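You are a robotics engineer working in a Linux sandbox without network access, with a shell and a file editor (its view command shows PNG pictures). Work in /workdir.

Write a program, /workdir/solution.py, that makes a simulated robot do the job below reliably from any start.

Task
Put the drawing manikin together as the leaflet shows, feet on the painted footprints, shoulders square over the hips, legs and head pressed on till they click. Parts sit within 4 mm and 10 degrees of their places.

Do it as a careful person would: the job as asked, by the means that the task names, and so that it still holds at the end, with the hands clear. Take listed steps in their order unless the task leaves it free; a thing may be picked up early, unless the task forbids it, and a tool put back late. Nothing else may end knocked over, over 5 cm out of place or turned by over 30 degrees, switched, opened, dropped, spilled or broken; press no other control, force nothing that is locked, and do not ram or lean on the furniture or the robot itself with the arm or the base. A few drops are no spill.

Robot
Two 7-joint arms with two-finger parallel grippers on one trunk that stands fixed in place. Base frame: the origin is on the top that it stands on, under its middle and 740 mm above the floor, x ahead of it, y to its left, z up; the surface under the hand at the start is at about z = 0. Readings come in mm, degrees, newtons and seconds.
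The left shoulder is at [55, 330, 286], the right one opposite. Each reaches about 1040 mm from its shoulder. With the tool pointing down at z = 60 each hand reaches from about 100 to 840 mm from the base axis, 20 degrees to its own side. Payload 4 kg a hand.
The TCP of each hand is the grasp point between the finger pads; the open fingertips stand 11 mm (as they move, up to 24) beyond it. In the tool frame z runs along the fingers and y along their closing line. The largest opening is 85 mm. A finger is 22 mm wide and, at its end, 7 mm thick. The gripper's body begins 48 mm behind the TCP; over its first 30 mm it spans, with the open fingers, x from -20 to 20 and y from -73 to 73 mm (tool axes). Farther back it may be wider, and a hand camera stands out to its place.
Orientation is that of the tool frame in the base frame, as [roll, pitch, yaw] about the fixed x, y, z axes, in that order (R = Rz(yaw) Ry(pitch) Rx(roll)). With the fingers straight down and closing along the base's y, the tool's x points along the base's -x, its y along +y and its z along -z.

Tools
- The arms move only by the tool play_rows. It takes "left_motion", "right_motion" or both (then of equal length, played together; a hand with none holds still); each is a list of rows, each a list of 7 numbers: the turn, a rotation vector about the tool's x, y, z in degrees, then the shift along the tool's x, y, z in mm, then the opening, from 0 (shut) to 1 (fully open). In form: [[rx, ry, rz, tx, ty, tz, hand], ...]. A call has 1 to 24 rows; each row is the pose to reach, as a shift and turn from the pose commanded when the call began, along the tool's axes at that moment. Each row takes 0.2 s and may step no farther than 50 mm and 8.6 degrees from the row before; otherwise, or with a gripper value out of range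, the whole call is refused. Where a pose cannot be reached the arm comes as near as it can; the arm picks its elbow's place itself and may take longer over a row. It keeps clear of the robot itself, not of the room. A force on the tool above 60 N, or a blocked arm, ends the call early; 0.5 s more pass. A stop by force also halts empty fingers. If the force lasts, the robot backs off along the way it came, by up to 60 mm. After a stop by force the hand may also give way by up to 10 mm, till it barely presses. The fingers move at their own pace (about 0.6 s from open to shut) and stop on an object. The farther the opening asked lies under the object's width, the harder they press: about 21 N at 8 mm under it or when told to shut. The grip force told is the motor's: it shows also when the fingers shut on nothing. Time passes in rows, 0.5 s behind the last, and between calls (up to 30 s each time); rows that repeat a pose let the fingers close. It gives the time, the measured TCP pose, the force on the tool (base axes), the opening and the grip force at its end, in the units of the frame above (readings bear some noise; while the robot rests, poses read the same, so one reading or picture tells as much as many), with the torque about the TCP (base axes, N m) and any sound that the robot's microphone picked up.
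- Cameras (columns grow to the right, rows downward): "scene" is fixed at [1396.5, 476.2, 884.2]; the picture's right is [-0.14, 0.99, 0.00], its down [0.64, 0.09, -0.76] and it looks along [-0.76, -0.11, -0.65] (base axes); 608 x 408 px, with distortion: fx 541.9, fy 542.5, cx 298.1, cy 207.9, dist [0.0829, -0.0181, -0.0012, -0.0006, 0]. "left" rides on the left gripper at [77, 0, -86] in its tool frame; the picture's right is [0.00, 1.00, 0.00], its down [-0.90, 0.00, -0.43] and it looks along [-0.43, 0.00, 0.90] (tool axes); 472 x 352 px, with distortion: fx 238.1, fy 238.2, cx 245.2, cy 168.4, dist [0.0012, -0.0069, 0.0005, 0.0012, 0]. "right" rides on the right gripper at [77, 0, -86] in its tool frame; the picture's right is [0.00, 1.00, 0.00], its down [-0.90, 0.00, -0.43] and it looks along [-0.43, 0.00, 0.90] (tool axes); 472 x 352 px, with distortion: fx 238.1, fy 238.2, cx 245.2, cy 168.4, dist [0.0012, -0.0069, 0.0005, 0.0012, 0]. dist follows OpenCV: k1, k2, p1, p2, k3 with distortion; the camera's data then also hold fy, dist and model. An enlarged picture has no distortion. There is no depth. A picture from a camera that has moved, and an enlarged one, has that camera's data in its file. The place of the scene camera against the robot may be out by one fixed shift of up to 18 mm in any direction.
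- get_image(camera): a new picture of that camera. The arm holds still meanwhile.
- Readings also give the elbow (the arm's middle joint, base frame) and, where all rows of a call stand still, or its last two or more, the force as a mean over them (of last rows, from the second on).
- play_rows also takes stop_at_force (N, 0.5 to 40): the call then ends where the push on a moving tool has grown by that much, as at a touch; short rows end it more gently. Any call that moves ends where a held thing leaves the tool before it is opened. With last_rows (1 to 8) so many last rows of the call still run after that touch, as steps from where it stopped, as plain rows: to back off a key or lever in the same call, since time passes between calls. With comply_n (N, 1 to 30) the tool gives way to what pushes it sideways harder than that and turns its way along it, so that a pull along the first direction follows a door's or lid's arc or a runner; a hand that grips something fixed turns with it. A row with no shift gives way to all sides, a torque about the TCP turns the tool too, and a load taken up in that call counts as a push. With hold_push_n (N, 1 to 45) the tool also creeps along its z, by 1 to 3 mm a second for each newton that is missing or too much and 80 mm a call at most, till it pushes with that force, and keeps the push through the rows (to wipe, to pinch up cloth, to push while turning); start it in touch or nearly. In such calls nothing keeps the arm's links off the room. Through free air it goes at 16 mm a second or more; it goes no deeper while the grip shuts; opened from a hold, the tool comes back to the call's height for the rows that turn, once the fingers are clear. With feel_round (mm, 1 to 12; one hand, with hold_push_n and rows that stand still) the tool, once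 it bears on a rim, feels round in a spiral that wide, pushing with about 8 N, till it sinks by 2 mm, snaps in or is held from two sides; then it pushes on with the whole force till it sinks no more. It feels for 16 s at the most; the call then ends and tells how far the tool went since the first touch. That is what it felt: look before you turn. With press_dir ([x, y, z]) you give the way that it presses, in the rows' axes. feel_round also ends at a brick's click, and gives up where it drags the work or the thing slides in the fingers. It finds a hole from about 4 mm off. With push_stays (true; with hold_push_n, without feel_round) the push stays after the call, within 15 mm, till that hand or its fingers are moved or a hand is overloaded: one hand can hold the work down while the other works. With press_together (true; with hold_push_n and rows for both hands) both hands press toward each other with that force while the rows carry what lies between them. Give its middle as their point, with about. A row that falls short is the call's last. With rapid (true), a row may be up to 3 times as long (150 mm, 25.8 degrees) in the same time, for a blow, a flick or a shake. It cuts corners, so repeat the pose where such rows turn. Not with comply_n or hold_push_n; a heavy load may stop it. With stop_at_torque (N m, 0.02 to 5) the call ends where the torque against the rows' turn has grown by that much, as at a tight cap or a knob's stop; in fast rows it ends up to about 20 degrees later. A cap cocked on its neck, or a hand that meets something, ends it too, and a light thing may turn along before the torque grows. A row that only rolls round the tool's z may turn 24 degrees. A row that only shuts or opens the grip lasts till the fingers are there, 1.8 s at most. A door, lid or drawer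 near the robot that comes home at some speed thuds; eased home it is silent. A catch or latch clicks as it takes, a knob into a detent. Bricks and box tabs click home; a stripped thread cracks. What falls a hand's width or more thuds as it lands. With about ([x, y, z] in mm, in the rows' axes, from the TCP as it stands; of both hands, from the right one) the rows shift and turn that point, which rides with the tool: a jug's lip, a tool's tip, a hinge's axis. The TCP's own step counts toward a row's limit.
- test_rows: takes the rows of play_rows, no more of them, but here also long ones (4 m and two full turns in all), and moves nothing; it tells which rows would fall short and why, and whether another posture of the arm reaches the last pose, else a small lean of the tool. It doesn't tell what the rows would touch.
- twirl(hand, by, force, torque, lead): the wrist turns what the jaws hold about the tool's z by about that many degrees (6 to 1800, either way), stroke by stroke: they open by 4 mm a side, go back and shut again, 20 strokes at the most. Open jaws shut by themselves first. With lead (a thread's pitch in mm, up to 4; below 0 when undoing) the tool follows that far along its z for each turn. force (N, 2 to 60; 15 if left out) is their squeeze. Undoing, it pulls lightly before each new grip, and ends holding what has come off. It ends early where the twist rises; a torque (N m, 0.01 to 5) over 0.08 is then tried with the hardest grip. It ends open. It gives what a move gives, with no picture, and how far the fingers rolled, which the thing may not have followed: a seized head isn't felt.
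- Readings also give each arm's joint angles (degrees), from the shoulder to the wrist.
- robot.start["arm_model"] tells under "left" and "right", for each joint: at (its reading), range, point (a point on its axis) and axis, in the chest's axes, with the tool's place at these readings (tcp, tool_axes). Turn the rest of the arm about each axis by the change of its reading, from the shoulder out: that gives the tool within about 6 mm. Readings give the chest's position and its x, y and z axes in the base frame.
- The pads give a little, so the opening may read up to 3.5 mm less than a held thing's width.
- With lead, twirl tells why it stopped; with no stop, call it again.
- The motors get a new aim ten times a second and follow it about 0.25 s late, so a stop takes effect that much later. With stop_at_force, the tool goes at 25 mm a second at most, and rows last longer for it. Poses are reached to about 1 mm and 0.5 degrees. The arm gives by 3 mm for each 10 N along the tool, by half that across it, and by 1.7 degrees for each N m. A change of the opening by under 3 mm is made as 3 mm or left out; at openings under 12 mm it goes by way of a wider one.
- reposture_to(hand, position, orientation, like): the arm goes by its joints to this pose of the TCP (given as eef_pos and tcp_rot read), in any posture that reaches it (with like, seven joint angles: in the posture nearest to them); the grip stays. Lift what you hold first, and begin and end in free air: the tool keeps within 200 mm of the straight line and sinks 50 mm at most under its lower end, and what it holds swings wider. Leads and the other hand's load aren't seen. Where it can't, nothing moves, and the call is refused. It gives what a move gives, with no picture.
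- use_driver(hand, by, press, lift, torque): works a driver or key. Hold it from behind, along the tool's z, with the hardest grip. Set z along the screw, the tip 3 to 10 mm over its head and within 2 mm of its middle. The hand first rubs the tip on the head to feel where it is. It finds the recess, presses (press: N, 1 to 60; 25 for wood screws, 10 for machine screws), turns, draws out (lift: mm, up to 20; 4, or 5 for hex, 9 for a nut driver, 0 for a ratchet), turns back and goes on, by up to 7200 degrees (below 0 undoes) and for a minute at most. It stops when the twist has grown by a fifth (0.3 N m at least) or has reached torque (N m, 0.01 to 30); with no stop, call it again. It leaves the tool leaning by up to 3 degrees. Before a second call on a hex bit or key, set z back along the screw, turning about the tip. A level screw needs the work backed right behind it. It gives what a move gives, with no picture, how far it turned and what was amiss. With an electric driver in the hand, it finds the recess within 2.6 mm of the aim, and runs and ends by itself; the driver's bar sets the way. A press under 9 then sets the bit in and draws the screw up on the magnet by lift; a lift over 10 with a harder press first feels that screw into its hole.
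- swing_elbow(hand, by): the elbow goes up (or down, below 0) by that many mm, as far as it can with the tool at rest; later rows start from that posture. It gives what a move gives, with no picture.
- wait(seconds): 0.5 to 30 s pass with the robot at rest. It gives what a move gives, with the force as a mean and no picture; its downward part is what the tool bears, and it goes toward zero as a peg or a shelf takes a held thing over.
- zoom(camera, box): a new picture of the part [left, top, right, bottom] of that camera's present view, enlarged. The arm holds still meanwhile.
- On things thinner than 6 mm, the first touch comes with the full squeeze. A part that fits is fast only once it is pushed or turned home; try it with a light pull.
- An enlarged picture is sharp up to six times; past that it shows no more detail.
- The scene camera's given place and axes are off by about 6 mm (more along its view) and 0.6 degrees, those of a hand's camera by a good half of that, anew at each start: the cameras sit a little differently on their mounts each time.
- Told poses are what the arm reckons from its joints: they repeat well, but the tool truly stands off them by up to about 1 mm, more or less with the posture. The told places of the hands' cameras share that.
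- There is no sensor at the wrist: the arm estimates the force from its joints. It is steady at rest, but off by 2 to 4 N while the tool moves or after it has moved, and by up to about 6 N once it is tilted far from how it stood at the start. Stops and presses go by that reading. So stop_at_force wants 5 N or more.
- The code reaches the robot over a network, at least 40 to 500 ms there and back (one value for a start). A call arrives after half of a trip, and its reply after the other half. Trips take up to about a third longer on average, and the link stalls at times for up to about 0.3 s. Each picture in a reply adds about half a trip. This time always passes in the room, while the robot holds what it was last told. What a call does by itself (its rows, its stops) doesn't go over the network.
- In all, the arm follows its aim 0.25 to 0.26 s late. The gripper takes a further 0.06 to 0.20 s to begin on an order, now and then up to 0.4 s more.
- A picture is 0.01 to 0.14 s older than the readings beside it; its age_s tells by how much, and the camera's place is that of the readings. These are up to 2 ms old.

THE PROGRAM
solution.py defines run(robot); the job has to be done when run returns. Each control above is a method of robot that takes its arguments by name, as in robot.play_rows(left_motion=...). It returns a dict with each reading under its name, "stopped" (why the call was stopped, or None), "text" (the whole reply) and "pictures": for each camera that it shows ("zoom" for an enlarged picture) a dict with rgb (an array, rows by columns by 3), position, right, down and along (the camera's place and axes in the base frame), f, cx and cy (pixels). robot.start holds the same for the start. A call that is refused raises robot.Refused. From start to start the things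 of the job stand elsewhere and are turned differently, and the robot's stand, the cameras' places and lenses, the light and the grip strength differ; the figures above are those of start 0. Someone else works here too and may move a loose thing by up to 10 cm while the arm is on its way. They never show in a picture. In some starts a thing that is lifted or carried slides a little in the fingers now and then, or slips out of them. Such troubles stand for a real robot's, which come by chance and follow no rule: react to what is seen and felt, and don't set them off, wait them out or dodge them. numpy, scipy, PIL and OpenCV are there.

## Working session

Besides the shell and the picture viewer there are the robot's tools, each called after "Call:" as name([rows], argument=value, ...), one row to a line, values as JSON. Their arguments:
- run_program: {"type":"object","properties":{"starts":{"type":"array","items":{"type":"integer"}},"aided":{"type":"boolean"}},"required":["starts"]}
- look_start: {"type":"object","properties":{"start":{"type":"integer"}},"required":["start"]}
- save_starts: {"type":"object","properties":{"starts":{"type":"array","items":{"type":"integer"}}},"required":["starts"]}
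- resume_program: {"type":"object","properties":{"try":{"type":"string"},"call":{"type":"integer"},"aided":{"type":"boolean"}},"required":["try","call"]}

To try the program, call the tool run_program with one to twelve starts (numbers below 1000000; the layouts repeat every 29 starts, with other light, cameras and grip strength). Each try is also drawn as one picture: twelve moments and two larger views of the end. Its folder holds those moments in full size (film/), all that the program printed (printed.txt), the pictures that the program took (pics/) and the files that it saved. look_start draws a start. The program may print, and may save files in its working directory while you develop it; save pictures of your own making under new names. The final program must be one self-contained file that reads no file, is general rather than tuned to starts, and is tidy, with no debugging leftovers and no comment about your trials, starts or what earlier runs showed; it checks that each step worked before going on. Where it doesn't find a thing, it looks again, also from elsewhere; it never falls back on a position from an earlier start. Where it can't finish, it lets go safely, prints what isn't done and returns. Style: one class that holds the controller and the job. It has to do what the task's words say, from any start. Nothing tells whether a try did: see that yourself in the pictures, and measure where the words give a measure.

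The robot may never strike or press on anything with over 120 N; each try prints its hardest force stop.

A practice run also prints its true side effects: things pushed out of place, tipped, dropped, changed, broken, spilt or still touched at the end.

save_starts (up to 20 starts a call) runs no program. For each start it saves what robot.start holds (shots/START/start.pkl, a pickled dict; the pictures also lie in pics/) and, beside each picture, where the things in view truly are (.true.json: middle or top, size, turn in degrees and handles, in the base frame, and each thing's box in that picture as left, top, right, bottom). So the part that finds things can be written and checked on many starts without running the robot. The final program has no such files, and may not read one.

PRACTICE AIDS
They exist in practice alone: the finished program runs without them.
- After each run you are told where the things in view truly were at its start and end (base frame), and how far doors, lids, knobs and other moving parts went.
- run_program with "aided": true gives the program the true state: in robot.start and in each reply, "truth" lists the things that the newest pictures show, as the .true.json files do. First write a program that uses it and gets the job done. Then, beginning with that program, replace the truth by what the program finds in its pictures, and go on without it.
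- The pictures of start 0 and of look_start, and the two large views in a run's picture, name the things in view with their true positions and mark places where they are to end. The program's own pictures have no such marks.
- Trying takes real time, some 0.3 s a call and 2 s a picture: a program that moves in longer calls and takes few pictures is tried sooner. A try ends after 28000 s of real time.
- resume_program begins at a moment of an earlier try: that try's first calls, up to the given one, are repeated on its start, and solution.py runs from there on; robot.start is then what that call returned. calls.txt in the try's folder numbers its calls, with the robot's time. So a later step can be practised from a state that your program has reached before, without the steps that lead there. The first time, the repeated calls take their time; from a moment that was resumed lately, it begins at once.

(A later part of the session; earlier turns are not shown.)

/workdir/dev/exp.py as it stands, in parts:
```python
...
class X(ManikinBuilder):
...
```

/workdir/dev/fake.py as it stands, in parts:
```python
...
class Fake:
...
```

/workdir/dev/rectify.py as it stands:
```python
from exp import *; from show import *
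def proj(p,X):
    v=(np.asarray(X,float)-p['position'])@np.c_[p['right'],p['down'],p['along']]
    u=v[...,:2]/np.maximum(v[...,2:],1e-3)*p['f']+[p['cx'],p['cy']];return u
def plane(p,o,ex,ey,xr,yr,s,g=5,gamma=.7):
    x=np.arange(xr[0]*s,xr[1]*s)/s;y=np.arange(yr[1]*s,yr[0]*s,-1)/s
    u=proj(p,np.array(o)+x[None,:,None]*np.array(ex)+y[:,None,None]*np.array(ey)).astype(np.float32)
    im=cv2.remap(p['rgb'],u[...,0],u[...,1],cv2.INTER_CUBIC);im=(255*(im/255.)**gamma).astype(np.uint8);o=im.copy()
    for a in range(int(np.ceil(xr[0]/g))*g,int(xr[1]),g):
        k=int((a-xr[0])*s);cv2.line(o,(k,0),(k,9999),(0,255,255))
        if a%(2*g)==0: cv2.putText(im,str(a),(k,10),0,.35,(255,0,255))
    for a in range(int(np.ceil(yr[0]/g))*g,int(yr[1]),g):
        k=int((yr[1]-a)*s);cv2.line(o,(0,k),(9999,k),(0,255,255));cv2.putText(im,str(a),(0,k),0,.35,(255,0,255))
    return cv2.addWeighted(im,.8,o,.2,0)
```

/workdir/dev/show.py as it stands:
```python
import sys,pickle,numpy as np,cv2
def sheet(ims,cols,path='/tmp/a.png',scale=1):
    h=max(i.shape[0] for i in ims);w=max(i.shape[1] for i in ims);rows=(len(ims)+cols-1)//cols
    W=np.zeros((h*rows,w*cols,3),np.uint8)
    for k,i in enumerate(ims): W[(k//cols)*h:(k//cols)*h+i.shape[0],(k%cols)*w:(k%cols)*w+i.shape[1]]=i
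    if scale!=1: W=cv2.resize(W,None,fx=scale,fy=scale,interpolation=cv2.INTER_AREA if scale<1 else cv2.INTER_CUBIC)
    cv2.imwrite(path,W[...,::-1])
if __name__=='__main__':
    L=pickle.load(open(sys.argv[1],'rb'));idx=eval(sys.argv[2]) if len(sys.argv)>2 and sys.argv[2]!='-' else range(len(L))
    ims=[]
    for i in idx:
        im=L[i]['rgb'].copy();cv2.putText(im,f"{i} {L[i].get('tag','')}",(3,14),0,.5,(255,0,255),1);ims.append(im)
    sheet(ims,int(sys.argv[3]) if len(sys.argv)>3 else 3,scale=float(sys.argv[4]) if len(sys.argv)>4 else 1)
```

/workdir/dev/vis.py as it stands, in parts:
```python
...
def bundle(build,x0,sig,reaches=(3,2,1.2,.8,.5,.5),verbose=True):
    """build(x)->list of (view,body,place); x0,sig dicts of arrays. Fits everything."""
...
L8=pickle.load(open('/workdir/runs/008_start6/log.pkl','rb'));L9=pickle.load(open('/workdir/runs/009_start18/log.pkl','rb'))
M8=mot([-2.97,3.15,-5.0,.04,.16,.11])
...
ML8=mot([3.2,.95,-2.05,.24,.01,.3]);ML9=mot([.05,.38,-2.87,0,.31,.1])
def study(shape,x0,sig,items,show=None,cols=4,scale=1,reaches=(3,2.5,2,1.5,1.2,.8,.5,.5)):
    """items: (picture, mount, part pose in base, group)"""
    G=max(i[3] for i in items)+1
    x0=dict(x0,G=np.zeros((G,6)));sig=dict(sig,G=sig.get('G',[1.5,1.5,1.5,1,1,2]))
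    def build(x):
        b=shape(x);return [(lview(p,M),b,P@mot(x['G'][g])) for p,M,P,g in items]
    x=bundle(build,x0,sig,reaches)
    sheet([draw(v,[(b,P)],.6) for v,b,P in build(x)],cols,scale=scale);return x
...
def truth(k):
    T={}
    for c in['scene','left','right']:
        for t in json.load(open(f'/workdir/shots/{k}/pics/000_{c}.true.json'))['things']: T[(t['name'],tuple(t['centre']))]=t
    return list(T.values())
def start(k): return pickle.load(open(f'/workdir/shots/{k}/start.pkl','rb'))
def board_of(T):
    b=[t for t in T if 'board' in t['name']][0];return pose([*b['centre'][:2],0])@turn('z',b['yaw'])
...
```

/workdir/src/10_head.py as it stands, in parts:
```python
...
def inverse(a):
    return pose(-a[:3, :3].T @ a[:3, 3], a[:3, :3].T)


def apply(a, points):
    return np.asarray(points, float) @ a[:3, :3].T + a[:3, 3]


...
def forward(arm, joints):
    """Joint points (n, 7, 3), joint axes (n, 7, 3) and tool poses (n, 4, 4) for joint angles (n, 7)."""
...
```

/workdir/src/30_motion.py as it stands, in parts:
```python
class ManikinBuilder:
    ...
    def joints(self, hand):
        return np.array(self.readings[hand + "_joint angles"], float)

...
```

```bash
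cd /workdir
grep -A1 repo runs/009_start18/printed.txt | cut -c1-150 | head -40; cat > /tmp/t.py <<'E'
import sys;sys.path.insert(0,'/workdir/dev')
from fake import *
F=Fake(6);b=X(F);arm=b.arms['right']
for q in ([-69,-16,-41,105,-15,84,-93], [-39,-22,-86,132,76,26,29], [-43,-25,-84,130,73,18,32]):
    P,A,T=forward(arm,np.array([q],float));print(apply(inverse(b.board),P[0,3]),A[0,3]@b.board[:3,:3], apply(inverse(b.board),P[0,5]))
print(arm.points,arm.axes)
import os
for k in sorted(map(int,os.listdir('shots'))):
    F=Fake(k);b=X(F);h='left' if b.board[1,3]>0 else 'right'
    P,A,T=forward(b.arms[h],b.joints(h)[None]);print(k,h,b.joints(h).round(),apply(inverse(b.board),P[0,3]).round(),apply(inverse(b.board),T[0,:3,3]).round(),T[0,:3,3].round())
E
python3 /tmp/t.py
```

```text
repo l 0 [375.2 -79.2 544.6] q [  2  52 -58  48 -41 100 -94] F [1.8 2.6 3.4] w 85.1 0.1 14.2 
     like [  2  53 -61  49 -39  99 -95]
--
repo r 0 [ 559.3 -329.9  200.4] q [-159  -36 -140   84  -24   69  157] F [0.8 0.4 0.7] w 40.3 0.1 47.1 
     like [-158  -36 -139   84  -24   69  158]
--
repo l 0 [329.8 200.3 329.8] q [108  24 113 105 158 -85  29] F [0.4 0.  0.5] w 85.1 0.0 81.6 
     like [108  23 113 105 158 -85  28]
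--
repo r 0 [191.9 -82.6 112.2] q [ -93  -19 -143  132  -20   34   55] F [2.8 0.8 0.4] w 45.6 0.1 86.4 
     like [ -93  -19 -143  132  -20   34   55]
--
repo l 0 [ 488.6 -238.1  262.1] q [ 70  34  18 107 168  24  -2] F [-0.1  0.3  1.3] w 85.1 0.0 101.5 
     like [ 73  35  21 107 171  23  -6]
[386.8 235.9 689. ] [ 0.3 -0.9 -0.2] [ 85.9 146.2 672.8]
[435.8 306.7 673.4] [ 0.9  0.  -0.4] [372.8  65.4 481.9]
[457.4 295.8 664.3] [ 0.9 -0.1 -0.4] [363.5  52.3 489. ]
[[  60.2 -329.8  157.3]
 [  60.2 -335.2  285.6]
 [  60.3 -341.5  496.1]
 [  60.3 -335.2  706.4]
 [  60.3 -328.8  914.9]
 [  60.3 -328.6 1020.8]
 [  60.3 -328.5 1188.3]] [[ 0.  0.  1.]
 [-0.  1.  0.]
 [-0.  0. -1.]
 [-0.  1.  0.]
 [-0.  0. -1.]
 [-0.  1.  0.]
 [-0.  0. -1.]]
0 left [ -91.  -23.  -54.  119.  -19.   76. -135.] [-398.  159.  670.] [-95. 150. 281.] [277. 366. 281.]
1 right [  38.  -26.   79.   91. -154.  -93.   42.] [185. 457. 667.] [-129.  433.  379.] [ 165. -655.  379.]
2 left [ 82. -25.  76. 101.  25.  86. 170.] [-159.  411.  668.] [ 15. 150. 339.] [354. 444. 339.]
3 left [  41.  -26.   81.   89. -155.  -94.   41.] [-276.  454.  668.] [ 37. 428. 387.] [174. 656. 387.]
4 right [  38.  -24.   87.  101. -156.  -81.   44.] [183. 441. 674.] [-128.  433.  318.] [ 164. -654.  318.]
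5 right [132. -43.  98.  94.  44.  82. 141.] [-11. 282. 596.] [-40. -29. 244.] [ 499. -335.  244.]
6 right [ -91.  -24.  -56.  115.  -20.   80. -138.] [401. 159. 669.] [ 93. 134. 301.] [ 290. -356.  301.]
7 left [132. -52.  83.  91.  52.  95. 133.] [ 55. 284. 549.] [ 41. -29. 271.] [499. 335. 271.]
8 right [ -79.  -22.  -39.  112.  -14.   86. -136.] [412. 193. 674.] [100. 178. 342.] [ 255. -382.  342.]
9 right [  0. -29.   0. 138.   0.  69.   0.] [413. 425. 655.] [198. 200. 244.] [ 169. -329.  244.]
10 right [132. -43.  98.  94.  44.  82. 141.] [-11. 282. 596.] [-40. -29. 244.] [ 499. -335.  244.]
11 right [-129.  -36.  -73.  105.  -34.   88. -118.] [309.  27. 621.] [  7. 113. 296.] [ 366. -402.  296.]
12 right [132. -43.  98.  94.  44.  82. 141.] [-11. 282. 596.] [-41. -28. 245.] [ 499. -336.  245.]
13 right [ -76.  -22.  -35.  111.  -12.   87. -137.] [414. 202. 675.] [101. 186. 348.] [ 249. -387.  348.]
14 right [ -80.  -22.  -40.  113.  -14.   84. -136.] [412. 189. 674.] [ 99. 177. 332.] [ 256. -382.  332.]
15 left [  0. -29.   0. 138.   0.  69.   0.] [-412.  424.  655.] [-198.  200.  244.] [168. 328. 244.]
16 right [ -87.  -23.  -50.  107.  -18.   88. -140.] [406. 170. 671.] [ 93. 134. 352.] [ 291. -356.  352.]
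17 left [132. -50.  82.  87.  50.  98. 135.] [ 44. 282. 562.] [ 41. -29. 302.] [499. 336. 302.]
18 right [ -91.  -23.  -54.  118.  -19.   77. -136.] [400. 161. 670.] [ 94. 149. 288.] [ 279. -366.  288.]
19 right [ -88.  -24.  -45.  117.  -17.   81. -131.] [409. 162. 667.] [ 99. 177. 306.] [ 256. -382.  306.]
20 right [131. -46.  94.  94.  47.  84. 138.] [-28. 285. 580.] [-41. -29. 245.] [ 500. -336.  245.]
21 left [  0. -29.   0. 138.   0.  69.   0.] [-412.  424.  655.] [-198.  200.  244.] [168. 329. 244.]
22 left [-137.  -32.  -68.   90.  -31.  102. -114.] [-276.   47.  638.] [ 15. 149. 390.] [355. 443. 390.]
23 left [  0. -29.   0. 138.   0.  69.   0.] [-412.  424.  655.] [-198.  201.  244.] [168. 329. 244.]
24 right [ -97.  -28.  -57.  111.  -23.   85. -135.] [405. 126. 656.] [ 92. 120. 318.] [ 302. -347.  318.]
25 right [ -90.  -24.  -46.  121.  -18.   77. -130.] [405. 159. 667.] [100. 180. 286.] [ 253. -384.  286.]
26 right [132. -43.  98.  94.  44.  82. 141.] [-11. 282. 596.] [-41. -29. 245.] [ 499. -335.  245.]
27 right [ -0. -28.   0. 138.  -0.  69.   0.] [412. 424. 656.] [198. 200. 244.] [ 168. -329.  244.]
28 left [-138.  -37.  -74.   98.  -35.   93. -114.] [-271.   22.  620.] [ 25. 127. 321.] [378. 434. 321.]
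29 left [ 94. -38.  63. 100.  34.  98. 148.] [-72. 439. 618.] [ -8. 134. 357.] [349. 416. 357.]
30 right [ -76.  -17.  -46.  124.  -13.   68. -144.] [285. 219. 688.] [ -2. 169. 260.] [ 262. -378.  260.]
31 left [ -98.  -29.  -46.  107.  -21.   94. -126.] [-406.  117.  651.] [-96. 157. 362.] [271. 370. 362.]
39 right [ -76.  -21.  -39.  116.  -13.   81. -138.] [409. 204. 678.] [100. 180. 316.] [ 253. -384.  316.]
58 left [132. -53.  86.  94.  52.  90. 133.] [ 57. 286. 546.] [ 41. -28. 244.] [498. 336. 244.]
59 right [-151.  -34.  -73.   93.  -33.   97. -103.] [116.  43. 630.] [-152.  204.  357.] [ 343. -509.  357.]
60 left [112. -37.  80. 115.  38.  76. 135.] [-43. 366. 627.] [-48.  60. 244.] [373. 336. 244.]
61 left [132. -50.  82.  86.  50.  99. 136.] [ 42. 281. 564.] [ 40. -29. 308.] [499. 335. 308.]
62 right [ 88. -33.  52. 109.  25.  92. 141.] [ 16. 436. 642.] [ -8. 123. 350.] [ 299. -349.  350.]
63 right [131. -46.  94.  94.  47.  84. 138.] [-27. 285. 581.] [-41. -29. 244.] [ 499. -336.  244.]
64 right [  0. -29.   0. 138.   0.  68.   0.] [413. 425. 654.] [197. 199. 244.] [ 169. -329.  244.]
65 left [132. -50.  82.  86.  50.  98. 135.] [ 44. 282. 562.] [ 40. -28. 303.] [499. 336. 303.]
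66 right [132. -44.  98.  94.  43.  82. 141.] [-12. 282. 595.] [-41. -28. 244.] [ 499. -336.  244.]
67 right [ -87.  -23.  -50.  108.  -18.   88. -139.] [406. 170. 670.] [ 93. 139. 347.] [ 287. -360.  347.]
68 right [ -88.  -24.  -45.  114.  -17.   84. -133.] [409. 165. 668.] [ 97. 167. 321.] [ 265. -377.  321.]
69 right [132. -43.  98.  94.  44.  82. 141.] [-11. 282. 596.] [-41. -29. 244.] [ 499. -335.  244.]
70 right [-132.  -39.  -64.   94.  -36.  103. -115.] [298.   8. 607.] [  7. 107. 367.] [ 370. -397.  367.]
71 right [  0. -29.   0. 137.   0.  69.   0.] [412. 424. 655.] [197. 200. 245.] [ 169. -329.  245.]
72 right [ -88.  -24.  -46.  116.  -17.   81. -132.] [408. 162. 667.] [ 98. 171. 309.] [ 261. -379.  309.]
73 left [  0. -29.   0. 138.   0.  69.   0.] [-412.  424.  655.] [-197.  200.  244.] [169. 329. 244.]
74 right [-130.  -37.  -74.  108.  -36.   84. -116.] [305.  21. 617.] [  7. 118. 275.] [ 362. -406.  275.]
75 left [ -0. -29.   0. 138.  -0.  69.   0.] [-413.  424.  655.] [-198.  200.  244.] [168. 328. 244.]
76 right [132. -43.  98.  94.  44.  82. 141.] [-11. 282. 596.] [-41. -29. 244.] [ 499. -336.  244.]
77 right [ -92.  -24.  -58.  107.  -20.   87. -142.] [401. 155. 668.] [ 90. 109. 340.] [ 310. -340.  340.]
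1000 right [  38.  -25.   80.   90. -155.  -94.   42.] [284. 453. 669.] [-28. 434. 386.] [ 164. -654.  386.]
500000 right [132. -43.  98.  94.  44.  82. 141.] [-11. 282. 596.] [-41. -28. 244.] [ 499. -336.  244.]
```

```bash
cd /workdir; cat > /tmp/t.py <<'E'
import sys;sys.path.insert(0,'/workdir/dev')
from vis import *
from rectify import plane
ims=[]
S=[(L9[i],board_of(truth(18))) for i in(0,6)]+[(start(k)['pictures']['scene'],board_of(truth(k))) for k in(59,63,60,76)]
for p,B in S:
    ims.append(plane(p,apply(B,[0,510,0]),B[:3,0],UP,(-800,400),(330,680),.75,50))
sheet(ims,2)
E
python3 /tmp/t.py
```

```text
(no output)
```

View /tmp/a.png

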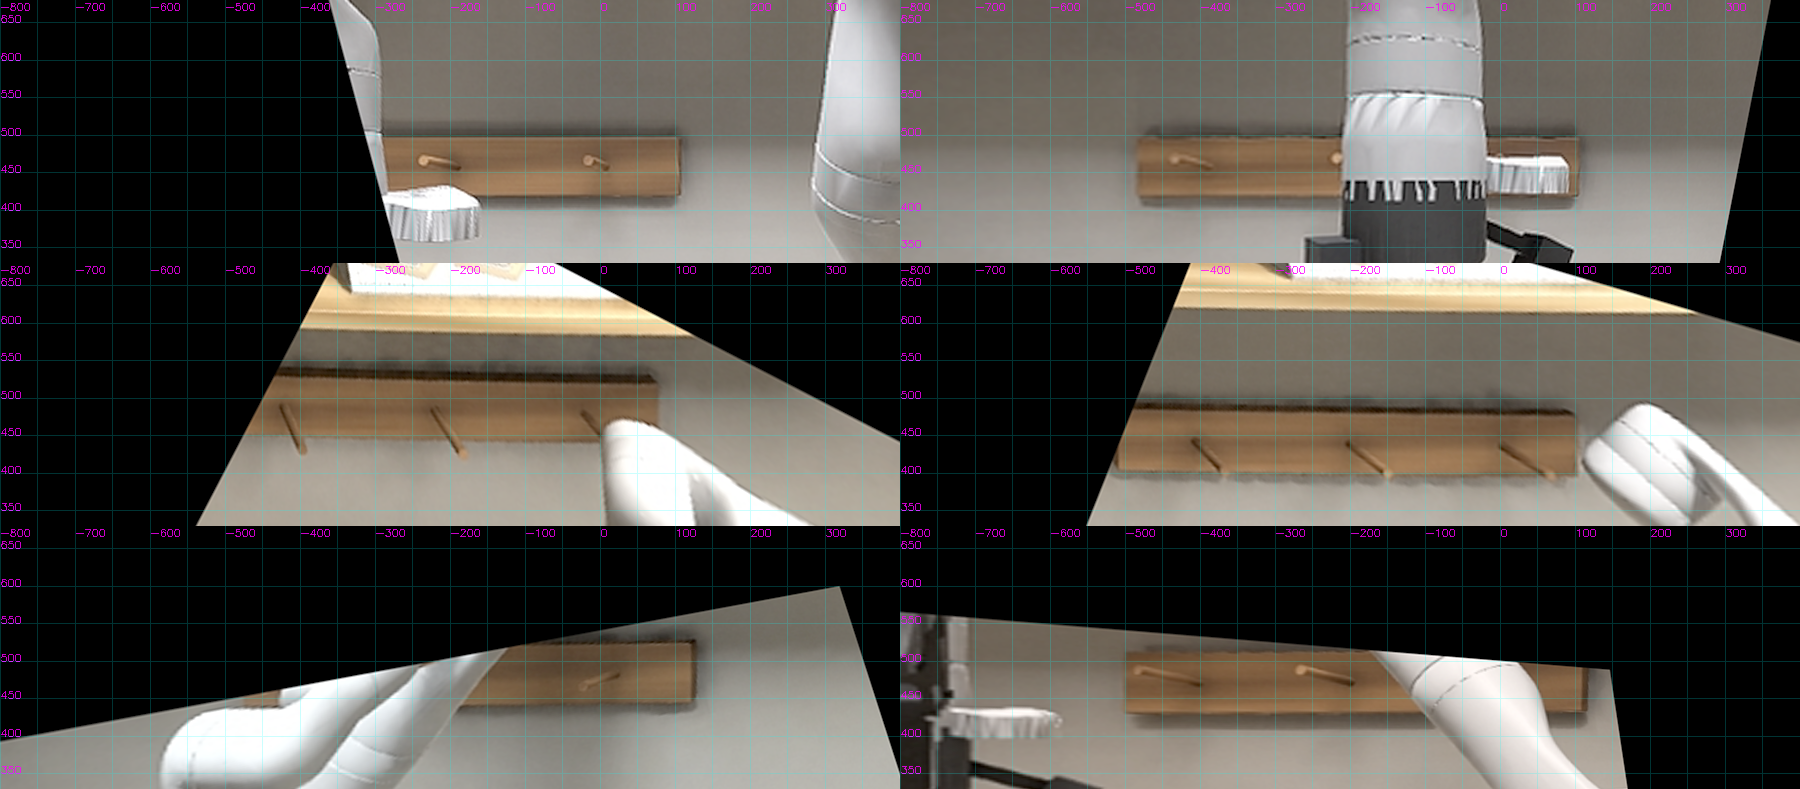

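```bash
cd /workdir; cat > /tmp/t.py <<'E'
import sys;sys.path.insert(0,'/workdir/dev')
from vis import *
D=pickle.load(open('/tmp/col.pkl','rb'))
for name,lut in (('none',lambda v:v),('knee',lambda v:v+np.maximum(v-195,0)**2/55)):
  print(name)
  for n in('table','light','dark'):
    R=[]
    for k,d in D.items():
        if len(d['board'])<100 or k in(1,4): continue
        ref=np.median(np.log(lut(d['board'])+4),0);c=np.log(lut(d[n])+4)-ref;R.append(np.c_[d[n][:,0],c[:,0]-c[:,1],c[:,1]-c[:,2]])
    R=np.vstack(R)
    for lo,hi in zip([0,40,70,110,150,190,210,225,235,245,252],[40,70,110,150,190,210,225,235,245,252,256]):
        m=(R[:,0]>=lo)&(R[:,0]<hi)
        if m.sum()>20: print(n,lo,m.sum(),'rg',np.percentile(R[m,1],[10,50,90]),'gb',np.percentile(R[m,2],[10,50,90]))
for i in(0,13,22,23,26,34,38,41): 
    im=L8[i]['rgb'].reshape(-1,3).astype(float);c=np.log(im+4);rg=c[:,0]-c[:,1];gb=c[:,1]-c[:,2];m=(rg<.05)&(im[:,1]>60);print(i,np.median(im[m],0),np.median(rg[m]).round(3),np.median(gb[m]).round(3))
E
python3 /tmp/t.py
```

```text
none
table 0 34 rg [0.26 0.41 0.54] gb [0.21 0.48 0.7 ]
table 40 357 rg [0.12 0.28 0.36] gb [0.17 0.34 0.51]
table 70 2057 rg [0.11 0.13 0.31] gb [0.18 0.21 0.39]
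table 110 19301 rg [0.09 0.11 0.12] gb [0.17 0.2  0.21]
table 150 134594 rg [0.09 0.1  0.11] gb [0.16 0.18 0.19]
table 190 115572 rg [0.08 0.1  0.11] gb [0.16 0.17 0.18]
table 210 105306 rg [0.08 0.1  0.1 ] gb [0.16 0.17 0.18]
table 225 35023 rg [0.08 0.09 0.1 ] gb [0.16 0.17 0.18]
table 235 30921 rg [0.07 0.09 0.1 ] gb [0.14 0.16 0.18]
table 245 17751 rg [0.07 0.09 0.1 ] gb [0.14 0.16 0.17]
table 252 12975 rg [0.05 0.08 0.1 ] gb [0.16 0.17 0.17]
light 0 55 rg [0.18 0.25 0.3 ] gb [0.2  0.32 0.41]
light 40 2049 rg [0.17 0.26 0.31] gb [0.19 0.35 0.43]
light 70 8565 rg [0.15 0.26 0.31] gb [0.18 0.38 0.44]
light 110 8622 rg [0.1  0.26 0.3 ] gb [0.12 0.4  0.45]
light 150 9378 rg [0.16 0.24 0.27] gb [0.24 0.37 0.42]
light 190 5742 rg [0.17 0.22 0.25] gb [0.27 0.34 0.38]
light 210 4940 rg [0.15 0.21 0.24] gb [0.25 0.32 0.36]
light 225 3207 rg [0.14 0.2  0.23] gb [0.25 0.31 0.35]
light 235 2766 rg [0.12 0.18 0.22] gb [0.24 0.29 0.34]
light 245 1627 rg [0.1  0.15 0.21] gb [0.25 0.27 0.33]
light 252 1495 rg [0.08 0.14 0.2 ] gb [0.26 0.3  0.33]
dark 0 214 rg [0.17 0.25 0.52] gb [0.14 0.24 0.48]
dark 40 3850 rg [0.13 0.27 0.33] gb [0.11 0.26 0.36]
dark 70 41225 rg [0.22 0.26 0.3 ] gb [0.18 0.24 0.31]
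dark 110 65176 rg [0.22 0.25 0.28] gb [0.18 0.22 0.27]
dark 150 37413 rg [0.21 0.23 0.26] gb [0.18 0.22 0.25]
dark 190 2650 rg [0.21 0.22 0.24] gb [0.19 0.22 0.25]
knee
table 0 34 rg [0.26 0.41 0.54] gb [0.21 0.48 0.7 ]
table 40 357 rg [0.12 0.28 0.36] gb [0.17 0.34 0.51]
table 70 2057 rg [0.11 0.13 0.31] gb [0.18 0.21 0.39]
table 110 19301 rg [0.09 0.11 0.12] gb [0.17 0.2  0.21]
table 150 134594 rg [0.09 0.1  0.11] gb [0.16 0.18 0.19]
table 190 115572 rg [0.08 0.1  0.11] gb [0.16 0.17 0.18]
table 210 105306 rg [0.12 0.13 0.15] gb [0.16 0.17 0.18]
table 225 35023 rg [0.13 0.16 0.18] gb [0.17 0.18 0.22]
table 235 30921 rg [0.11 0.16 0.21] gb [0.19 0.22 0.25]
table 245 17751 rg [0.11 0.18 0.23] gb [0.22 0.25 0.27]
table 252 12975 rg [0.13 0.18 0.23] gb [0.25 0.28 0.3 ]
light 0 55 rg [0.18 0.25 0.3 ] gb [0.2  0.32 0.41]
light 40 2049 rg [0.17 0.26 0.31] gb [0.19 0.35 0.43]
light 70 8565 rg [0.15 0.26 0.31] gb [0.18 0.38 0.44]
light 110 8622 rg [0.1  0.26 0.3 ] gb [0.12 0.4  0.45]
light 150 9378 rg [0.16 0.24 0.27] gb [0.24 0.37 0.42]
light 190 5742 rg [0.17 0.23 0.25] gb [0.27 0.34 0.38]
light 210 4940 rg [0.19 0.25 0.28] gb [0.25 0.32 0.36]
light 225 3207 rg [0.23 0.29 0.32] gb [0.25 0.31 0.35]
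light 235 2766 rg [0.24 0.31 0.36] gb [0.25 0.3  0.34]
light 245 1627 rg [0.2 0.3 0.4] gb [0.27 0.33 0.36]
light 252 1495 rg [0.2  0.31 0.41] gb [0.31 0.35 0.4 ]
dark 0 214 rg [0.17 0.25 0.52] gb [0.14 0.24 0.48]
dark 40 3850 rg [0.13 0.27 0.33] gb [0.11 0.26 0.36]
dark 70 41225 rg [0.22 0.26 0.3 ] gb [0.18 0.24 0.31]
dark 110 65176 rg [0.22 0.25 0.28] gb [0.18 0.22 0.27]
dark 150 37413 rg [0.21 0.23 0.26] gb [0.18 0.22 0.25]
dark 190 2650 rg [0.21 0.22 0.24] gb [0.19 0.22 0.25]
0 [129. 134. 134.] -0.03 0.0
13 [107. 110. 111.] -0.031 0.0
22 [106. 109. 110.] -0.031 0.0
23 [103. 107. 107.] -0.03 0.0
26 [ 97. 100. 100.] -0.029 0.0
34 [64. 66. 65.] -0.027 0.014
38 [92. 96. 96.] -0.038 0.0
41 [130. 134. 136.] -0.03 -0.007
```

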